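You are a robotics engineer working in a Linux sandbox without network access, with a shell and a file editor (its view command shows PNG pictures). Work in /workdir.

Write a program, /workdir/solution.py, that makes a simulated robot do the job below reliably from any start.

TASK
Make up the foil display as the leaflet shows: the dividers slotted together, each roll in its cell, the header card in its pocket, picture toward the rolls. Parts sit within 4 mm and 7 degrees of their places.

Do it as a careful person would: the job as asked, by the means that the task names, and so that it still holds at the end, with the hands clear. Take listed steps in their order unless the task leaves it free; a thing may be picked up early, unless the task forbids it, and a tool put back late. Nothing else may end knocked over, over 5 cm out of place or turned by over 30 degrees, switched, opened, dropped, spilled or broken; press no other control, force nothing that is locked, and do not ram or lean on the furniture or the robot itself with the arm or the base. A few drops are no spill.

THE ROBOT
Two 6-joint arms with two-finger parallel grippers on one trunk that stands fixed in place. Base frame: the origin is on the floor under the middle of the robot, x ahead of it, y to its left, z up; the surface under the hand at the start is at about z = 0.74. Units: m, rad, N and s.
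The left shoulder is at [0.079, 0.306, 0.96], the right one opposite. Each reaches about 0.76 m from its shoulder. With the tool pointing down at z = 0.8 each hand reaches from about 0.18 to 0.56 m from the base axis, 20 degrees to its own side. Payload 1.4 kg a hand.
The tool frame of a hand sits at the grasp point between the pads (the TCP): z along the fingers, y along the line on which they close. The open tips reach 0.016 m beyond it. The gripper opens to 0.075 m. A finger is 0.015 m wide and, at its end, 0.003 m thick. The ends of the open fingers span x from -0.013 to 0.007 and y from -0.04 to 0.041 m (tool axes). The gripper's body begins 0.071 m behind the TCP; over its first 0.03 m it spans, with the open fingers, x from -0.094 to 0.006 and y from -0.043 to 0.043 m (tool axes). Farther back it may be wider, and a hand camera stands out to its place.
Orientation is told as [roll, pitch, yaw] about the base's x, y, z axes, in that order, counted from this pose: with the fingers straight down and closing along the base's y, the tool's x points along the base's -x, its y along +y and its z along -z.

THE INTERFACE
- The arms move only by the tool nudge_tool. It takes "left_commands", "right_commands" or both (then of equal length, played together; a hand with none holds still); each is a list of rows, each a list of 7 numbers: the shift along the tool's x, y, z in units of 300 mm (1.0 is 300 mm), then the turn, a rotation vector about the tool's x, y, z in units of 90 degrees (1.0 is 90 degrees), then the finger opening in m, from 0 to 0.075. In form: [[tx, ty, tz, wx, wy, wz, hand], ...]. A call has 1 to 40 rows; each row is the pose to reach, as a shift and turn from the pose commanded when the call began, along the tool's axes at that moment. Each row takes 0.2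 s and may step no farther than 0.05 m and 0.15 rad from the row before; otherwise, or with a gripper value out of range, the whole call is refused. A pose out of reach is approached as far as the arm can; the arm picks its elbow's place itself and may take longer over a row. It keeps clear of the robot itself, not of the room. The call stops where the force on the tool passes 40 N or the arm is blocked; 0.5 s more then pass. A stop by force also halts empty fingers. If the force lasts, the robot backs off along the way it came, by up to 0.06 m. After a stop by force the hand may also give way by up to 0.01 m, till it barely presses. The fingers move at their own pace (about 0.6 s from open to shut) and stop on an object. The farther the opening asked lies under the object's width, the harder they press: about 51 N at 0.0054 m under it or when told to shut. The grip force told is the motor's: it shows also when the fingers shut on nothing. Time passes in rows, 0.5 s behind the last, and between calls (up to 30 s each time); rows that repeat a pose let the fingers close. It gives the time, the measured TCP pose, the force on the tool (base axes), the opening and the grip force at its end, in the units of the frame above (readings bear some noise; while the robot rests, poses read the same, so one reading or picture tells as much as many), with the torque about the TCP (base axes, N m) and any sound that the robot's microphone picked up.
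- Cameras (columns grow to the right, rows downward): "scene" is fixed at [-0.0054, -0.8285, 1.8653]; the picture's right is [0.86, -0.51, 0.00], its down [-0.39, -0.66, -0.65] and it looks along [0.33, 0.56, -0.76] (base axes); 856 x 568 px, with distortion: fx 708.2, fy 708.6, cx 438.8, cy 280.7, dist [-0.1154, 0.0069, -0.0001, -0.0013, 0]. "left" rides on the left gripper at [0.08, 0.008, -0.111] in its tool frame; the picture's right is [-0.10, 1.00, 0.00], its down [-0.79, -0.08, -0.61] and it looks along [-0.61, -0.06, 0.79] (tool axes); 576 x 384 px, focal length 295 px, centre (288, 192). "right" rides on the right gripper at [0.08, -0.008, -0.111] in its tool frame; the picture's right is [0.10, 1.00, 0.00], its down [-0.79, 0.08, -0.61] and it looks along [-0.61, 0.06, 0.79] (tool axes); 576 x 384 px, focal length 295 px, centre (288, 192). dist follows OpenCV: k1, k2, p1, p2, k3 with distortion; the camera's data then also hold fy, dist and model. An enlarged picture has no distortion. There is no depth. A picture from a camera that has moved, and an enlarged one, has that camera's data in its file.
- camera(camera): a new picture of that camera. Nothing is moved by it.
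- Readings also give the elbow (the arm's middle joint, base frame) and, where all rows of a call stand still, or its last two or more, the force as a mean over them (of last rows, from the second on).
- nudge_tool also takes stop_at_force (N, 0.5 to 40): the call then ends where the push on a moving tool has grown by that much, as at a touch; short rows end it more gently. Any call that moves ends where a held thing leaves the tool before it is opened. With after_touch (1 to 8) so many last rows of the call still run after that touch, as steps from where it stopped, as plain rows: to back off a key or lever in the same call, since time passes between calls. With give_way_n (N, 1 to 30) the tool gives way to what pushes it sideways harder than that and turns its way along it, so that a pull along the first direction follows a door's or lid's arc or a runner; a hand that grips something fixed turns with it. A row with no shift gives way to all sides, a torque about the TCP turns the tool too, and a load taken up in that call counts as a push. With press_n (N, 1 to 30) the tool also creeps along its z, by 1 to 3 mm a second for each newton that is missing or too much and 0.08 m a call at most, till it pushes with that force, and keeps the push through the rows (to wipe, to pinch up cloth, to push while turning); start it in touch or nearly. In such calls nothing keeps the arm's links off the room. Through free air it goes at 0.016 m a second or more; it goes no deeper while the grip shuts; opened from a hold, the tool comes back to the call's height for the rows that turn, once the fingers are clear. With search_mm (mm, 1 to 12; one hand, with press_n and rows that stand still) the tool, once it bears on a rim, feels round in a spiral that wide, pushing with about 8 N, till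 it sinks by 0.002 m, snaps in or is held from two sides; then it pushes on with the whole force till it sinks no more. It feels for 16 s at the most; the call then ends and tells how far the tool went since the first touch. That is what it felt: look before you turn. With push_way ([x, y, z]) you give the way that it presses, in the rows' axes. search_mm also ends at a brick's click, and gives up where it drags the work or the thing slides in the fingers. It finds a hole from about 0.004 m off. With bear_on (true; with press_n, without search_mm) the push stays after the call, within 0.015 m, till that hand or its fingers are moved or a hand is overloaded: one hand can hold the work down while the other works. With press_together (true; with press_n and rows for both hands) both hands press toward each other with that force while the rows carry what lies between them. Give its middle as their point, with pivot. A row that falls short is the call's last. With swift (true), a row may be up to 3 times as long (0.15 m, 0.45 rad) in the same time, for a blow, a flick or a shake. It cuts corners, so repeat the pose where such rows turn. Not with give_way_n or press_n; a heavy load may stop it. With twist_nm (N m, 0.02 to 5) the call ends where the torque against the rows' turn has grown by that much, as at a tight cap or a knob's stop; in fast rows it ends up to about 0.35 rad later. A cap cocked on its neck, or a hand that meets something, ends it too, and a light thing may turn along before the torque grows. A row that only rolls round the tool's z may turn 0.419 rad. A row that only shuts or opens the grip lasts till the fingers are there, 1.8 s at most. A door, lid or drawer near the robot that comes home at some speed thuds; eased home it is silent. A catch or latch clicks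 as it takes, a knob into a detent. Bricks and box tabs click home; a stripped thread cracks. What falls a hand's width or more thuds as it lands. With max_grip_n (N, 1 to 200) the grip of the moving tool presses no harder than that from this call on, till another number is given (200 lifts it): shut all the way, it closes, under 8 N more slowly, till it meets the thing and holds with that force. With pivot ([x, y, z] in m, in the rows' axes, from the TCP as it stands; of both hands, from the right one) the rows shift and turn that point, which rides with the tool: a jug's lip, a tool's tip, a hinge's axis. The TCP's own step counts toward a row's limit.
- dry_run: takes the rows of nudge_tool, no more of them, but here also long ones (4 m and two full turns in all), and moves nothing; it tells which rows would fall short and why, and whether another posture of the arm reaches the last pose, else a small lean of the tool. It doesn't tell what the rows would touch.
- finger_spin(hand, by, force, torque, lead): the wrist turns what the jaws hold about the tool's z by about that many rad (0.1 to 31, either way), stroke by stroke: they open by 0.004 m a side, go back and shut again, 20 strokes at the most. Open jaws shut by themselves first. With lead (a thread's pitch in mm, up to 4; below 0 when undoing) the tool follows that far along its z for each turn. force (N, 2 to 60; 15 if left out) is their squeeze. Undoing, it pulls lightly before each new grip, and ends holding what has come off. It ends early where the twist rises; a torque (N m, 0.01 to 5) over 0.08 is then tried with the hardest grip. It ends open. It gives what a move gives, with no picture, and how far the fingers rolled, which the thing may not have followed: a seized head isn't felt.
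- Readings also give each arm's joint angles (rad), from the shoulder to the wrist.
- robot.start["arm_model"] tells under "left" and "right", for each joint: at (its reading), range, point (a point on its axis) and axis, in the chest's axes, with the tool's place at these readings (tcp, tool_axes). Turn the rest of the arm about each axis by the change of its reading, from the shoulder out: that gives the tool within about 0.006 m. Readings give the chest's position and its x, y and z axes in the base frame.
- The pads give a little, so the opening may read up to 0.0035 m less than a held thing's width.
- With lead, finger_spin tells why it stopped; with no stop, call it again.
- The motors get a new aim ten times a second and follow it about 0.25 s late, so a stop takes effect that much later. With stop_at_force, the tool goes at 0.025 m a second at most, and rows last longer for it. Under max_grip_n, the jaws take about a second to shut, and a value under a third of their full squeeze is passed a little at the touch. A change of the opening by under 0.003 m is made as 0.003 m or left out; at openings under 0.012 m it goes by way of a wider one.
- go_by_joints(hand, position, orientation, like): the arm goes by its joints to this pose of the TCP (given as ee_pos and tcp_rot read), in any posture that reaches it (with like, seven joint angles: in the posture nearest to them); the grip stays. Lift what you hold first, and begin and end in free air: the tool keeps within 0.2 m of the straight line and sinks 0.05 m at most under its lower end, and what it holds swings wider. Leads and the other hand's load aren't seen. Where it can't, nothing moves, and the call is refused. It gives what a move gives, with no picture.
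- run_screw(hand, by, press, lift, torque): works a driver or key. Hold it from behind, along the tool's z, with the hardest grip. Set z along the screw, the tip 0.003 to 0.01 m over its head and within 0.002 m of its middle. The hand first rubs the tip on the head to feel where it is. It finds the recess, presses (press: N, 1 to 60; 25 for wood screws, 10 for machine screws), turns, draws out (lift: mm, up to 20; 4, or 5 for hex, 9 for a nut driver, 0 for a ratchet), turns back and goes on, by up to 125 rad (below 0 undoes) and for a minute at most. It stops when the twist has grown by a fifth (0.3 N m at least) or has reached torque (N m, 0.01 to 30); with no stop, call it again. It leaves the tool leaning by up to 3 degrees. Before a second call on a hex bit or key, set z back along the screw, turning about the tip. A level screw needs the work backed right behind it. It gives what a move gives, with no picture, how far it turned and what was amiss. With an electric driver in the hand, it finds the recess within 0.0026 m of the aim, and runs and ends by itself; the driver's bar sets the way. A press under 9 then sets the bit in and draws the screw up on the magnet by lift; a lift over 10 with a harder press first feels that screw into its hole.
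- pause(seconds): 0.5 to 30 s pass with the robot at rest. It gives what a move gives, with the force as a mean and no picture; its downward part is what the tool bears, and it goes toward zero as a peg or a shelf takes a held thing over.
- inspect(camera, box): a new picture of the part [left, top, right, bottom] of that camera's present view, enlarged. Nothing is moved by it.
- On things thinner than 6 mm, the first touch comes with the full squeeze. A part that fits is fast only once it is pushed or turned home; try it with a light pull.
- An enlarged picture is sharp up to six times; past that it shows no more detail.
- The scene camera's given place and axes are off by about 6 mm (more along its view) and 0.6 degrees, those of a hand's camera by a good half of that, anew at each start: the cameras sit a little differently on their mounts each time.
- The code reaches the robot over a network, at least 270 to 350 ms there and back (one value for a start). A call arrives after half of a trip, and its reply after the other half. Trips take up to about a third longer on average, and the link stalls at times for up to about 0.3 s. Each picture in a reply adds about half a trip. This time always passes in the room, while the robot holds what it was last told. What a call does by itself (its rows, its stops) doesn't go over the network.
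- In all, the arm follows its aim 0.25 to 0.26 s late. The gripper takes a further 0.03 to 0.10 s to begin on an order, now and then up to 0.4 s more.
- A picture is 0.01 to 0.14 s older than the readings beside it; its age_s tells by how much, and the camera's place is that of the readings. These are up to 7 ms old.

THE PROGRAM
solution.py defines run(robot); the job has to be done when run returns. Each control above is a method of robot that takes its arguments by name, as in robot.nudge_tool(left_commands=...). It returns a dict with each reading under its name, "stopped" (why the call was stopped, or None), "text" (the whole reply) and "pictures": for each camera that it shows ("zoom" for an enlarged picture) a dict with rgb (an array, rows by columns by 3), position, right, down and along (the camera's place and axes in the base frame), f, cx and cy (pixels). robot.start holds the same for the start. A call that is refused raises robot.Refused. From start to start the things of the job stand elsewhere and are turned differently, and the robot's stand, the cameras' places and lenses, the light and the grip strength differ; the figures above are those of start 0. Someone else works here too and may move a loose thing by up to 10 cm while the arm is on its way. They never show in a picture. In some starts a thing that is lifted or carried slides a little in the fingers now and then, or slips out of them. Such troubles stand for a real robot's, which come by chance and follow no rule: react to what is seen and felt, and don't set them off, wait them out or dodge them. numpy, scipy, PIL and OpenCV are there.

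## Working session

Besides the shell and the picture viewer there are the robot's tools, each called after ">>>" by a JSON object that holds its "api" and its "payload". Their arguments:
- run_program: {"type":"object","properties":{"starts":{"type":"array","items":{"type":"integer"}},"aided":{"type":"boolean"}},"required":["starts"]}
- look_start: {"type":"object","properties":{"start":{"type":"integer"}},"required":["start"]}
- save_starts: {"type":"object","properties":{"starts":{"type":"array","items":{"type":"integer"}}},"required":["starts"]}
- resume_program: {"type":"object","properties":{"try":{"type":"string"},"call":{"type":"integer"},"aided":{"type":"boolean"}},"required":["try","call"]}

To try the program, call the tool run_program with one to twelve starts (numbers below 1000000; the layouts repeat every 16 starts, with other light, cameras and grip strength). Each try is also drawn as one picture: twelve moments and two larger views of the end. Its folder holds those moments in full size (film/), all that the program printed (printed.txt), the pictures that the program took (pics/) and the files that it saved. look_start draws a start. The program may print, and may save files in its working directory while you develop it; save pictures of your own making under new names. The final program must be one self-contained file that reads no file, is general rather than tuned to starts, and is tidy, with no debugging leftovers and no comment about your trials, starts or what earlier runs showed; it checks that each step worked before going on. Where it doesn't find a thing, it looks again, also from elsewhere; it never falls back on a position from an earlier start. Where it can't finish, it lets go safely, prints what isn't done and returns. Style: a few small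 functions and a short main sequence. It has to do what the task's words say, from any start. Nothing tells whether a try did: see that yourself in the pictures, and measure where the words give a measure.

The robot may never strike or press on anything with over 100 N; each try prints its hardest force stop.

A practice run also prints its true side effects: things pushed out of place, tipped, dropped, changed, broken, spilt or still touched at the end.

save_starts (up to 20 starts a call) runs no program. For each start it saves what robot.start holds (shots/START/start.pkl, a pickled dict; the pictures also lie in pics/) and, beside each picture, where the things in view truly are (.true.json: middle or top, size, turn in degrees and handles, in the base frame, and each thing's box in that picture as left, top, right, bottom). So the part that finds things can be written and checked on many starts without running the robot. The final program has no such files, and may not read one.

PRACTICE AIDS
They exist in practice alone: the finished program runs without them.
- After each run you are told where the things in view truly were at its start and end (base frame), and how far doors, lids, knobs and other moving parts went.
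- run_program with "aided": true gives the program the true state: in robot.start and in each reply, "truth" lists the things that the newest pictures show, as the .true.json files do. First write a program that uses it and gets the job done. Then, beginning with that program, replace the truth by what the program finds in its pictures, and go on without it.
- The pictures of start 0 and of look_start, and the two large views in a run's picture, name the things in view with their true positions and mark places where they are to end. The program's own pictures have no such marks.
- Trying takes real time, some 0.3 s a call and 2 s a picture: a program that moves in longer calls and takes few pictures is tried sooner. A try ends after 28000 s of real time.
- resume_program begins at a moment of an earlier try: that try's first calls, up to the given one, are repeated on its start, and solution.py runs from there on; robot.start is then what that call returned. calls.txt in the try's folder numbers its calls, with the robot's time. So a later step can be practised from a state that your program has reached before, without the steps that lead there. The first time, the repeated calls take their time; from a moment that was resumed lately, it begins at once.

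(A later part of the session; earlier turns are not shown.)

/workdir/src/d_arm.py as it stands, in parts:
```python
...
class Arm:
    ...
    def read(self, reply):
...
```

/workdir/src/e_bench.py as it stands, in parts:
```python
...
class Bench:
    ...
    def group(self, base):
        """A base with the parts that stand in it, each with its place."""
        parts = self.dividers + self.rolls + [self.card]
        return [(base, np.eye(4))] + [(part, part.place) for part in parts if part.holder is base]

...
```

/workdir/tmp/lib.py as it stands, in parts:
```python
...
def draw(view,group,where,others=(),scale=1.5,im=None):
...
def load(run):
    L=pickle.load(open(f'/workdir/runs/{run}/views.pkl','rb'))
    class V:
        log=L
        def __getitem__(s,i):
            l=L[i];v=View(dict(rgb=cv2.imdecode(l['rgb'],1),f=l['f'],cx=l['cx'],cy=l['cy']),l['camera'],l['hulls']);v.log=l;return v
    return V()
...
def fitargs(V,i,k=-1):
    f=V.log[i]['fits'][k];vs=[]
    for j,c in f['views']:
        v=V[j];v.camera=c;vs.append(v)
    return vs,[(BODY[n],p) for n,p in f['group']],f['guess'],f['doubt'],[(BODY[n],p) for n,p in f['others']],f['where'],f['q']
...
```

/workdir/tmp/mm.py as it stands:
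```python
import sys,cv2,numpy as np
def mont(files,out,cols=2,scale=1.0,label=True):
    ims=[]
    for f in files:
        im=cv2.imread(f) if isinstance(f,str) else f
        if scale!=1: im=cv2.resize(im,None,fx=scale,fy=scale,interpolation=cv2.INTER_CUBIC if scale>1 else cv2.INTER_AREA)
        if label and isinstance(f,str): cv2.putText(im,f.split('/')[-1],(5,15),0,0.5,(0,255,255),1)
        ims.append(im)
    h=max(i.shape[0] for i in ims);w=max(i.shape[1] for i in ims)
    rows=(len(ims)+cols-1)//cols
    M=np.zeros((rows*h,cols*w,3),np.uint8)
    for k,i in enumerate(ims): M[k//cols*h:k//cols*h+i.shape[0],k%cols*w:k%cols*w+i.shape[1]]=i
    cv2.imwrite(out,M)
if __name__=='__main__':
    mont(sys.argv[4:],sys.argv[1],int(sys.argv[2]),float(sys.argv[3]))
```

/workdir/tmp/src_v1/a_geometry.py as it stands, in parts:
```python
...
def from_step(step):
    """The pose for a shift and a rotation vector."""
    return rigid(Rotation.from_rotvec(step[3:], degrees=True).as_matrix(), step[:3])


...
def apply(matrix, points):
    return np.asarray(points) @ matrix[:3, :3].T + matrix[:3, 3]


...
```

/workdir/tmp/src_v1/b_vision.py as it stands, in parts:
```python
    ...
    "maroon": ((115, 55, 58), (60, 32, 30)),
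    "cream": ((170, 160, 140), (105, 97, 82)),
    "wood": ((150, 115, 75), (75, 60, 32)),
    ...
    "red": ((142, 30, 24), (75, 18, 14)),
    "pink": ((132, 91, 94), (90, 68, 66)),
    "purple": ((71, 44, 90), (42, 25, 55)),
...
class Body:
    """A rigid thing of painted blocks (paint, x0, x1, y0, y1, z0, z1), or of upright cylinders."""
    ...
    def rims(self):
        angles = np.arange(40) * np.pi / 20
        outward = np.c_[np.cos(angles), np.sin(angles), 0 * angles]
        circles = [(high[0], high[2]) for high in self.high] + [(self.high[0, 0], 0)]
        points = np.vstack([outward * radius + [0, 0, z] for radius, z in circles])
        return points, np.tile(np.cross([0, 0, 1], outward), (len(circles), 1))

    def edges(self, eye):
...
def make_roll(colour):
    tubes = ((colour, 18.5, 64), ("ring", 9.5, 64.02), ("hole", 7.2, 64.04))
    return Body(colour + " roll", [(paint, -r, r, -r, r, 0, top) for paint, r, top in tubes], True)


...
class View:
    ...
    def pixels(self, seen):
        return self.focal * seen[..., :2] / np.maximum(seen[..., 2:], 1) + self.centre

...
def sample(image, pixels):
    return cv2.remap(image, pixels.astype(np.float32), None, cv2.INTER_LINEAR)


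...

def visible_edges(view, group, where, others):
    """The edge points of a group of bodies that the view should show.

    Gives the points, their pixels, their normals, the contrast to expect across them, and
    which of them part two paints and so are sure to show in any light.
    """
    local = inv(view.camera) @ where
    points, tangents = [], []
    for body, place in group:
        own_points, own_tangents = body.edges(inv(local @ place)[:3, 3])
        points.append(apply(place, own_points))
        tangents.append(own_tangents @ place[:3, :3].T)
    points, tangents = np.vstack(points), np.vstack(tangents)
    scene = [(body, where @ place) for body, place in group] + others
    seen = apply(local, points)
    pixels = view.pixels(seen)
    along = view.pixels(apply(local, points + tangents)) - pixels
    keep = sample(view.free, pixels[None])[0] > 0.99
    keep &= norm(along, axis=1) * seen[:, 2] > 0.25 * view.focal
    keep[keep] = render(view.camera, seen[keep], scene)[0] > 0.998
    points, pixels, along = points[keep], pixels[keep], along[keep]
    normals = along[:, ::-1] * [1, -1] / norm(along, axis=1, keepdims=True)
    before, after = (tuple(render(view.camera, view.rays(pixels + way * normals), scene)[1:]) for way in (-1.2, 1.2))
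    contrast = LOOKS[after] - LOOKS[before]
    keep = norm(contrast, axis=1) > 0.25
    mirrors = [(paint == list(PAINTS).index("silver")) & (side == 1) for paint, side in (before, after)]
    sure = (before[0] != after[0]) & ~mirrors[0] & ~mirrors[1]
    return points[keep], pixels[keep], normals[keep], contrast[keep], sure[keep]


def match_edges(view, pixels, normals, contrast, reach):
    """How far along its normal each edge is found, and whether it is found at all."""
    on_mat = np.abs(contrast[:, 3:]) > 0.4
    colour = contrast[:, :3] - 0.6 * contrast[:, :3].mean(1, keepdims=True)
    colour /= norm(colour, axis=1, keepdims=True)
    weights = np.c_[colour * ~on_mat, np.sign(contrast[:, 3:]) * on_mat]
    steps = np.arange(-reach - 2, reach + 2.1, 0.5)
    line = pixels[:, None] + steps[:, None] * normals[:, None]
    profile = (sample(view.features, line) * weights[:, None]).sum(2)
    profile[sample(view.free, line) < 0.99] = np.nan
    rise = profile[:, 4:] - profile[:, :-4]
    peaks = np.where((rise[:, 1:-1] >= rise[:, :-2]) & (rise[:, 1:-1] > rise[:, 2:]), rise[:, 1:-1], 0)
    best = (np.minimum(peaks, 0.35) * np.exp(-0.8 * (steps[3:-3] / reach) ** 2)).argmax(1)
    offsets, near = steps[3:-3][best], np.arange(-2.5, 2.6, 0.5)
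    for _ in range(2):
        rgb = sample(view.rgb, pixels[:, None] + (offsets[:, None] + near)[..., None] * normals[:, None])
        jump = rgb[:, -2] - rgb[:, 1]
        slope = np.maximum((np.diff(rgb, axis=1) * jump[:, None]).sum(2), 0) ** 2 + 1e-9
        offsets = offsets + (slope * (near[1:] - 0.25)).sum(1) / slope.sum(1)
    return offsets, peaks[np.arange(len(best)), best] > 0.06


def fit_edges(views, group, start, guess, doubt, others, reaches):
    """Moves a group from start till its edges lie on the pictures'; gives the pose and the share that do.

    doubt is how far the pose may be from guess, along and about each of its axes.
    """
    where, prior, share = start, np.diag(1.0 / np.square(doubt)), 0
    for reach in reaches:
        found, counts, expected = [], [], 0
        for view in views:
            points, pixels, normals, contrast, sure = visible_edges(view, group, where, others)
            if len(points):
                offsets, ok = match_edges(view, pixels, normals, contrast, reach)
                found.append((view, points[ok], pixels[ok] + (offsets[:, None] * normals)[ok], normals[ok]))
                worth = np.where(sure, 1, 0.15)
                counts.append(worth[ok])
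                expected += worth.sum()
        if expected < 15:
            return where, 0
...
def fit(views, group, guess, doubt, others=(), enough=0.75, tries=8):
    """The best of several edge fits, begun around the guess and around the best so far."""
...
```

```bash
cd /workdir/tmp && cat > v2.py <<'EOF'
from lib import *
import collections
rng=np.random.default_rng(1)
acc=collections.defaultdict(list)
for run in sys.argv[1:]:
    V=load(run);seen=collections.Counter()
    for i,l in enumerate(V.log):
        for k,f in enumerate(l['fits']):
            n=f['group'][0][0];key=(n if 'roll' in n else n.split()[0],len(f['views']),len(f['others'])>0 and sum('roll' in a and p[2,3]>742 for a,p in f['others'])>3)
            if k+1<len(l['fits']) and l['fits'][k+1]['group'][0][0]==n: continue
            seen[key]+=1
            if (n=='box' and seen[key]%6) or seen[key]>(60 if n=='box' else 8): continue
            vs,g,guess,doubt,o,w,q=fitargs(V,i,k)
            if len(vs)==2: doubt=(3,1.5,3,1.5,2,1.5)
            R=[fit(vs,g,w@from_step(rng.normal(0,doubt)*.5),doubt,o,tries=2) for _ in range(4)]
            P=np.array([(r[0]@g[0][1])[:3,3] for r in R])
            acc[key].append((np.mean([r[1] for r in R]),norm(P.std(0)),q))
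for k in sorted(acc):
    a=np.array(acc[k]);print(k,len(a),'q %.2f min %.2f (was %.2f) spread %.2f max %.2f'%(a[:,0].mean(),a[:,0].min(),a[:,2].mean(),a[:,1].mean(),a[:,1].max()))
EOF
python3 v2.py 024_start8 016_start3 > e0.txt; cd .. && python3 - <<'EOF'
s=open('src/b_vision.py').read()
a=s.index('    on_mat = np.abs');b=s.index('    peaks = np.where(')
s=s[:a]+'''    on_mat = np.abs(contrast[:, 3:]) > 0.4
    hue = contrast[:, :3] - contrast[:, :3].mean(1, keepdims=True)
    colours = [hue + 0.4 * contrast[:, :3].mean(1, keepdims=True), hue * (norm(hue, axis=1, keepdims=True) > 0.1)]
    weights = [np.c_[colour / (norm(colour, axis=1, keepdims=True) + 1e-9) * ~on_mat, np.sign(contrast[:, 3:]) * on_mat]
               for colour in colours]
    steps = np.arange(-reach - 2, reach + 2.1, 0.5)
    line = pixels[:, None] + steps[:, None] * normals[:, None]
    profiles = np.einsum("psc,wpc->wps", sample(view.features, line), weights)
    profiles[:, sample(view.free, line) < 0.99] = np.nan
    rise = (profiles[..., 4:] - profiles[..., :-4]).max(0)
'''+s[b:]
s=s.replace('''    keep = norm(contrast, axis=1) > 0.25
''','''    keep = (norm(contrast, axis=1) > 0.25) | (contrast[:, :3].std(1) > 0.06)
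''')
open('src/b_vision.py','w').write(s)
EOF
cd tmp; python3 v2.py 024_start8 016_start3 > e1.txt; paste -d'\n' e0.txt e1.txt | awk 'NR%2==1{a=$0} NR%2==0{sub(/.*\) [0-9]+ q/,"",$0); print a " ->" $0}' | sed 's/(was [0-9.]*)//g'
```

```text
('blue roll', 1, np.True_) 1 q 0.94 min 0.94  spread 1.09 max 1.09 -> 0.94 min 0.94  spread 1.09 max 1.09
('box', 1, False) 20 q 0.87 min 0.51  spread 0.18 max 2.09 -> 0.87 min 0.53  spread 0.70 max 7.10
('box', 1, np.True_) 7 q 0.92 min 0.88  spread 0.16 max 0.46 -> 0.93 min 0.90  spread 0.17 max 0.50
('divider', 2, np.False_) 16 q 0.82 min 0.75  spread 0.36 max 1.26 -> 0.83 min 0.75  spread 0.32 max 0.71
('gold roll', 1, np.False_) 2 q 0.86 min 0.83  spread 0.24 max 0.33 -> 0.86 min 0.83  spread 0.24 max 0.33
('gold roll', 2, np.False_) 12 q 0.74 min 0.65  spread 0.24 max 1.05 -> 0.75 min 0.65  spread 0.25 max 1.07
('orange roll', 1, np.False_) 1 q 0.89 min 0.89  spread 0.37 max 0.37 -> 0.89 min 0.89  spread 0.37 max 0.37
('orange roll', 2, np.False_) 4 q 0.80 min 0.76  spread 0.50 max 1.43 -> 0.80 min 0.76  spread 0.50 max 1.42
('pink roll', 1, np.True_) 1 q 0.85 min 0.85  spread 0.46 max 0.46 -> 0.85 min 0.85  spread 0.44 max 0.44
('pink roll', 2, np.True_) 8 q 0.60 min 0.55  spread 0.91 max 2.47 -> 0.68 min 0.59  spread 0.99 max 2.53
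('purple roll', 1, np.True_) 1 q 0.98 min 0.98  spread 0.71 max 0.71 -> 0.98 min 0.98  spread 0.71 max 0.71
('purple roll', 2, np.True_) 5 q 0.72 min 0.66  spread 0.49 max 0.67 -> 0.76 min 0.69  spread 0.40 max 0.65
('red roll', 1, np.False_) 1 q 0.97 min 0.97  spread 0.13 max 0.13 -> 0.97 min 0.97  spread 0.13 max 0.13
('red roll', 2, np.False_) 7 q 0.70 min 0.66  spread 0.46 max 1.47 -> 0.71 min 0.68  spread 0.29 max 0.58
('rest', 1, False) 15 q 0.51 min 0.07  spread 3.06 max 11.34 -> 0.51 min 0.08  spread 3.17 max 11.39
('silver roll', 1, np.False_) 2 q 0.66 min 0.63  spread 2.81 max 3.17 -> 0.69 min 0.63  spread 2.89 max 3.19
('silver roll', 2, np.False_) 12 q 0.74 min 0.38  spread 0.29 max 0.96 -> 0.75 min 0.37  spread 0.26 max 0.95
```

```bash
cd /workdir/tmp && cat > v3.py <<'EOF'
from lib import *
V=load(sys.argv[1]);ims=[]
for i in map(int,sys.argv[2:]):
    vs,g,guess,doubt,o,w,q=fitargs(V,i,-1)
    w,q=fit(vs,g,w,(3,1.5,3,1.5,2,1.5),o,tries=4);print(i,q)
    for v in vs:
        im=draw(v,g,w,o,2.4);c=np.int32(v.pixels(apply(inv(v.camera)@w@g[0][1],g[0][0].corners)).mean(0)*2.4)
        x,y=np.clip(c-[170,260],0,None);ims.append(np.ascontiguousarray(im[y:y+520,x:x+340]))
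mont(ims,'a.png',4)
EOF
python3 v3.py 024_start8 130 138 88 118
```

```text
130 0.7090849458838965
138 0.606875
88 0.7044847044847045
118 0.9369922368658599
```

View /workdir/tmp/a.png

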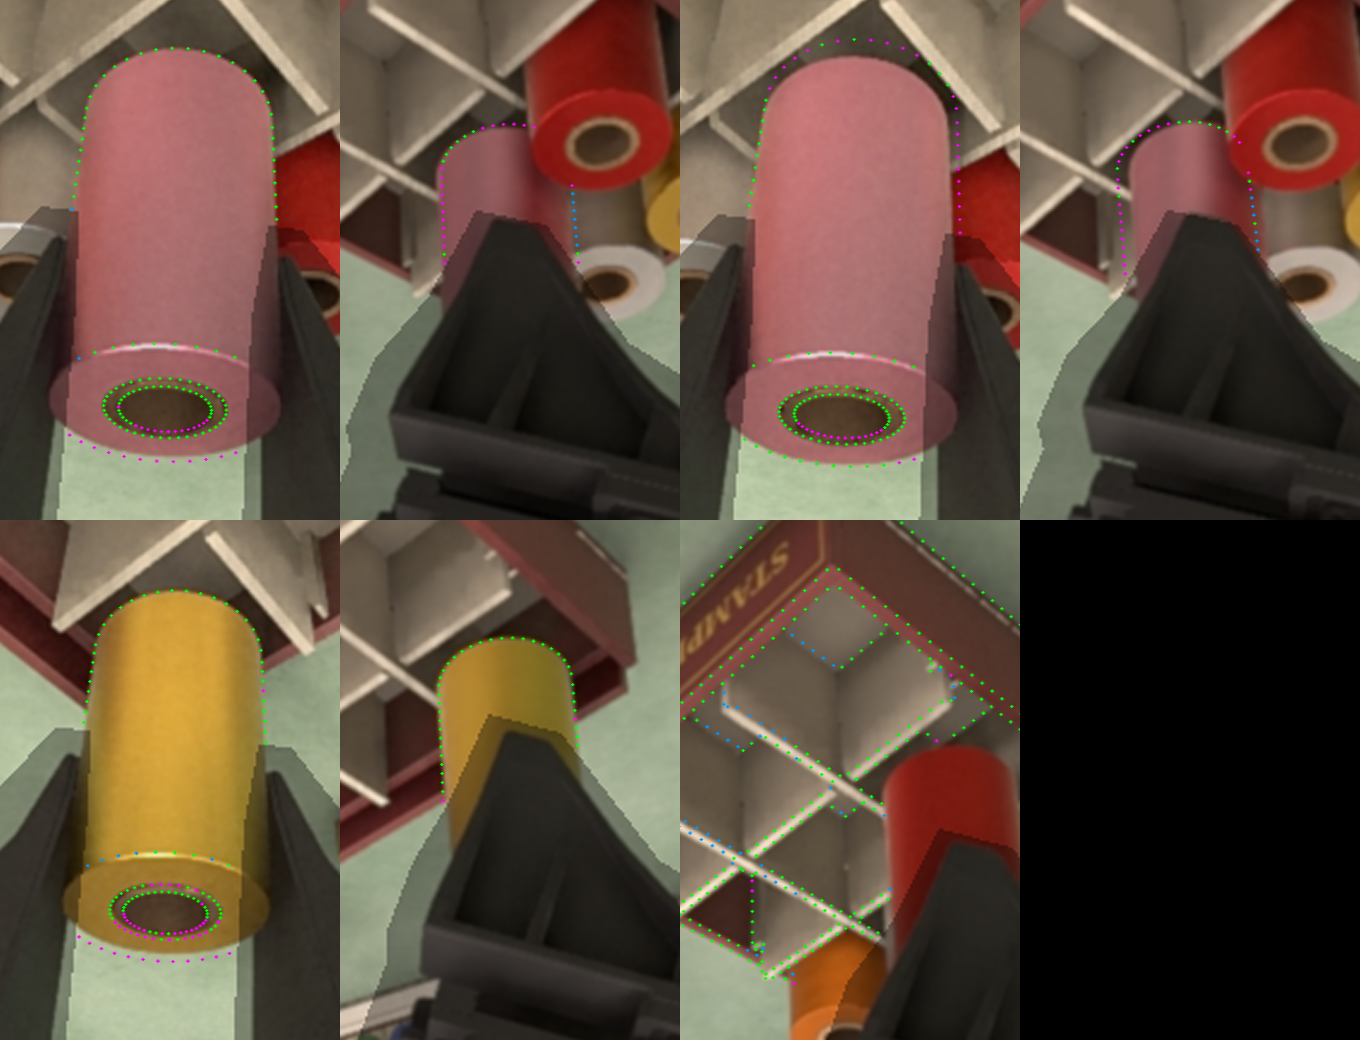

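```bash
cd /workdir && python3 - <<'EOF'
s=open('src/b_vision.py').read()
a=s.index('    on_mat = np.abs');b=s.index('    peaks = np.where(')
s=s[:a]+'''    on_mat = np.abs(contrast[:, 3:]) > 0.4
    grey = contrast[:, :3].mean(1, keepdims=True)
    hue = contrast[:, :3] - grey
    colour = hue + 0.4 * grey * (norm(hue, axis=1, keepdims=True) < HUE)
    weights = np.c_[colour / norm(colour, axis=1, keepdims=True) * ~on_mat, np.sign(contrast[:, 3:]) * on_mat]
    steps = np.arange(-reach - 2, reach + 2.1, 0.5)
    line = pixels[:, None] + steps[:, None] * normals[:, None]
    profile = (sample(view.features, line) * weights[:, None]).sum(2)
    profile[sample(view.free, line) < 0.99] = np.nan
    rise = profile[:, 4:] - profile[:, :-4]
'''+s[b:]
s=s.replace("(norm(contrast, axis=1) > 0.25) | (contrast[:, :3].std(1) > 0.06)","norm(contrast, axis=1) > 0.22")
s=s.replace('"cream": ((170, 160, 140), (105, 97, 82))','"cream": ((165, 165, 140), (96, 99, 80))').replace('(90, 68, 66)','(90, 64, 65)')
s=s.replace('''        angles = np.arange(40) * np.pi / 20
        outward = np.c_[np.cos(angles), np.sin(angles), 0 * angles]
        circles = [(high[0], high[2]) for high in self.high] + [(self.high[0, 0], 0)]
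        points = np.vstack([outward * radius + [0, 0, z] for radius, z in circles])
        return points, np.tile(np.cross([0, 0, 1], outward), (len(circles), 1))
''','''        points = []
        for (radius, _, top), bottom in zip(self.high, self.low[:, 2]):
            angles = np.linspace(0, 2 * np.pi, round(2.5 * radius), endpoint=False)
            points += [(radius * np.cos(angle), radius * np.sin(angle), z) for angle in angles for z in (bottom, top)]
        return np.array(points), np.cross([0, 0, 1], points) / norm(np.array(points)[:, :2], axis=1, keepdims=True)
''')
s=s.replace('''    tubes = ((colour, 18.5, 64), ("ring", 9.5, 64.02), ("hole", 7.2, 64.04))
    return Body(colour + " roll", [(paint, -r, r, -r, r, 0, top) for paint, r, top in tubes], True)''','''    tubes = ((colour, 18.4, 0), ("ring", 9.5, 0.02), ("hole", 7.2, 0.04))
    return Body(colour + " roll", [(paint, -r, r, -r, r, -proud, 64 + proud) for paint, r, proud in tubes], True)''')
s=s.replace("def match_edges","HUE=0.2\ndef match_edges")
open('src/b_vision.py','w').write(s)
EOF
cd tmp; sed -i "s/'q %.2f min %.2f (was %.2f) spread %.2f max %.2f'%(a\[:,0\].mean(),a\[:,0\].min(),a\[:,2\].mean(),/'q %.2f min %.2f spread %.2f max %.2f'%(a[:,0].mean(),a[:,0].min(),/; s/^rng=/import lib,os;lib.HUE=float(os.environ.get('HUE',.2))\nrng=/" v2.py
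(HUE=0.2 python3 v2.py 024_start8 016_start3 > e1.txt &  HUE=9 python3 v2.py 024_start8 016_start3 > e2.txt; wait); paste e1.txt <(sed 's/.*) [0-9]* q/ | /' e2.txt)
```

```text
('blue roll', 1, np.True_) 1 q 0.95 min 0.95 spread 0.30 max 0.30	 |  0.95 min 0.95 spread 0.30 max 0.30
('box', 1, False) 20 q 0.87 min 0.52 spread 0.23 max 3.12	 |  0.87 min 0.51 spread 0.18 max 2.09
('box', 1, np.True_) 7 q 0.92 min 0.89 spread 0.17 max 0.49	 |  0.92 min 0.88 spread 0.16 max 0.46
('divider', 2, np.False_) 16 q 0.81 min 0.75 spread 0.38 max 1.29	 |  0.82 min 0.75 spread 0.36 max 1.26
('gold roll', 1, np.False_) 2 q 0.84 min 0.77 spread 0.39 max 0.49	 |  0.83 min 0.75 spread 0.40 max 0.50
('gold roll', 2, np.False_) 12 q 0.80 min 0.72 spread 0.25 max 1.00	 |  0.78 min 0.69 spread 0.26 max 1.08
('orange roll', 1, np.False_) 1 q 0.84 min 0.84 spread 0.38 max 0.38	 |  0.85 min 0.85 spread 0.37 max 0.37
('orange roll', 2, np.False_) 4 q 0.80 min 0.75 spread 0.46 max 0.90	 |  0.79 min 0.76 spread 0.49 max 1.00
('pink roll', 1, np.True_) 1 q 0.84 min 0.84 spread 0.33 max 0.33	 |  0.84 min 0.84 spread 0.31 max 0.31
('pink roll', 2, np.True_) 8 q 0.70 min 0.64 spread 0.49 max 1.18	 |  0.59 min 0.50 spread 0.87 max 1.78
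('purple roll', 1, np.True_) 1 q 0.98 min 0.98 spread 0.32 max 0.32	 |  0.98 min 0.98 spread 0.32 max 0.32
('purple roll', 2, np.True_) 5 q 0.79 min 0.74 spread 0.35 max 0.58	 |  0.71 min 0.60 spread 0.57 max 1.10
('red roll', 1, np.False_) 1 q 0.95 min 0.95 spread 0.10 max 0.10	 |  0.95 min 0.95 spread 0.10 max 0.10
('red roll', 2, np.False_) 7 q 0.66 min 0.60 spread 0.26 max 0.55	 |  0.65 min 0.61 spread 0.44 max 1.56
('rest', 1, False) 15 q 0.47 min 0.05 spread 4.07 max 16.96	 |  0.51 min 0.08 spread 2.77 max 7.80
('silver roll', 1, np.False_) 2 q 0.60 min 0.56 spread 2.87 max 4.11	 |  0.56 min 0.55 spread 3.00 max 4.10
('silver roll', 2, np.False_) 12 q 0.70 min 0.23 spread 0.31 max 1.54	 |  0.70 min 0.25 spread 0.29 max 1.43
```

```bash
cd /workdir && python3 - <<'EOF'
s=open('src/b_vision.py').read()
a=s.index('    on_mat = np.abs');b=s.index('    steps = np.arange(-reach')
s=s[:a]+s[b:]
s=s.replace("HUE=0.2\ndef match_edges(view, pixels, normals, contrast, reach):",'''def match_edges(view, pixels, normals, weights, reach):''')
s=s.replace('''def visible_edges(''','''def edge_weights(contrast, by_hue):
    """The mix of the features that should rise across edges of that contrast."""
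    on_mat = np.abs(contrast[:, 3:]) > 0.4
    grey = contrast[:, :3].mean(1, keepdims=True)
    hue = contrast[:, :3] - grey
    colour = hue + 0.4 * grey * ~(by_hue & (norm(hue, axis=1, keepdims=True) > 0.2))
    return np.c_[colour / norm(colour, axis=1, keepdims=True) * ~on_mat, np.sign(contrast[:, 3:]) * on_mat]


def visible_edges(''')
s=s.replace("normals[keep], contrast[keep], sure[keep]","normals[keep], edge_weights(contrast[keep], group[0][0].is_round), sure[keep]")
s=s.replace("their normals, the contrast to expect across them, and","their normals, the weights by which to find them, and")
s=s.replace("points, pixels, normals, contrast, sure = visible","points, pixels, normals, weights, sure = visible").replace("match_edges(view, pixels, normals, contrast, reach)","match_edges(view, pixels, normals, weights, reach)")
open('src/b_vision.py','w').write(s)
EOF
cd tmp; grep -E "fit (silver|red) roll" ../runs/024_start8/log.txt ../runs/016_start3/log.txt | cut -c9-110 | head -24
```

```text
024_start8/log.txt:[247] fit silver roll [94] q 0.75 moved [4.2 0.8 0.9 0.3 0.3 0. ] 0.3s
024_start8/log.txt:[257] fit silver roll [95, 96] q 0.71 moved [-1.1  0.  -0.3  0.5 -0.9 -0.2] 0.1s
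024_start8/log.txt:[260] fit silver roll [97, 98] q 0.69 moved [-0.1  0.1  0.1 -0.3 -0.6  0.1] 0.1s
024_start8/log.txt:[264] fit silver roll [99, 100] q 0.67 moved [-0.2  0.   0.3 -0.   0.2  0. ] 0.1s
024_start8/log.txt:[268] fit silver roll [101, 102] q 0.94 moved [-0.2  0.2  0.1 -0.4 -0.5 -0. ] 0.1s
024_start8/log.txt:[295] fit red roll [112] q 1.00 moved [ 2.7  0.8 -1.8 -0.  -0.1 -0. ] 0.0s
024_start8/log.txt:[305] fit red roll [113, 114] q 0.70 moved [ 1.1  0.3 -1.9  0.1 -0.1 -0.1] 0.1s
024_start8/log.txt:[308] fit red roll [115, 116] q 0.67 moved [ 0.6 -0.2 -0.6 -0.  -0.5  0. ] 0.1s
024_start8/log.txt:[311] fit red roll [117, 118] q 0.67 moved [ 0.   0.  -0.  -0.  -0.1  0. ] 0.1s
024_start8/log.txt:[314] fit red roll [119, 120] q 0.68 moved [-0.  0.  0.  0.  0. -0.] 0.1s
024_start8/log.txt:[317] fit red roll [121, 122] q 0.70 moved [ 0.  0. -0. -0. -0.  0.] 0.1s
024_start8/log.txt:[321] fit red roll [123, 124] q 0.69 moved [-0.3  0.   0.4  0.   0.1 -0. ] 0.1s
024_start8/log.txt:[325] fit red roll [125, 126] q 0.77 moved [-1.   0.2  0.3 -0.2 -2.2  0. ] 0.1s
016_start3/log.txt:[208] fit silver roll [72] q 0.77 moved [ 1.  -0.1  0.3  0.2 -0.5  0. ] 0.0s
016_start3/log.txt:[216] fit silver roll [73, 74] q 0.63 moved [ 0.7 -0.1  0.1 -0.5  1.   0. ] 0.4s
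016_start3/log.txt:[220] fit silver roll [75, 76] q 0.57 moved [-0.5 -0.1  0.1 -0.1  0.3  0. ] 0.4s
016_start3/log.txt:[223] fit silver roll [77, 78] q 0.55 moved [-0.3 -0.   0.  -0.  -0.1 -0. ] 0.4s
016_start3/log.txt:[226] fit silver roll [79, 80] q 0.65 moved [0.3 0.1 0.  0.3 0.1 0. ] 0.4s
016_start3/log.txt:[229] fit silver roll [81, 82] q 0.51 moved [-0.5 -0.1  0.  -0.1 -0.1  0. ] 0.4s
016_start3/log.txt:[232] fit silver roll [83, 84] q 0.61 moved [ 0.5  0.  -0.1  0.   0.1  0. ] 0.4s
016_start3/log.txt:[235] fit silver roll [85, 86] q 0.54 moved [-0.4  0.1  0.1  0.1  0.1  0. ] 0.4s
016_start3/log.txt:[240] fit silver roll [87, 88] q 0.31 moved [ 0.   0.1  0.2 -0.4  1.1  0. ] 0.4s
```

```bash
cd /workdir/tmp && python3 v3.py 024_start8 95 115 && cp a.png b.png && python3 v3.py 016_start3 77 87 && python3 -c "
import cv2,numpy as np
a,b=cv2.imread('b.png'),cv2.imread('a.png');cv2.imwrite('a.png',cv2.resize(np.vstack([a,b]),None,fx=.85,fy=.85,interpolation=cv2.INTER_AREA))"
```

```text
95 0.6476868327402133
115 0.6123378899404135
77 0.7580052493438317
87 0.262698819907645
```

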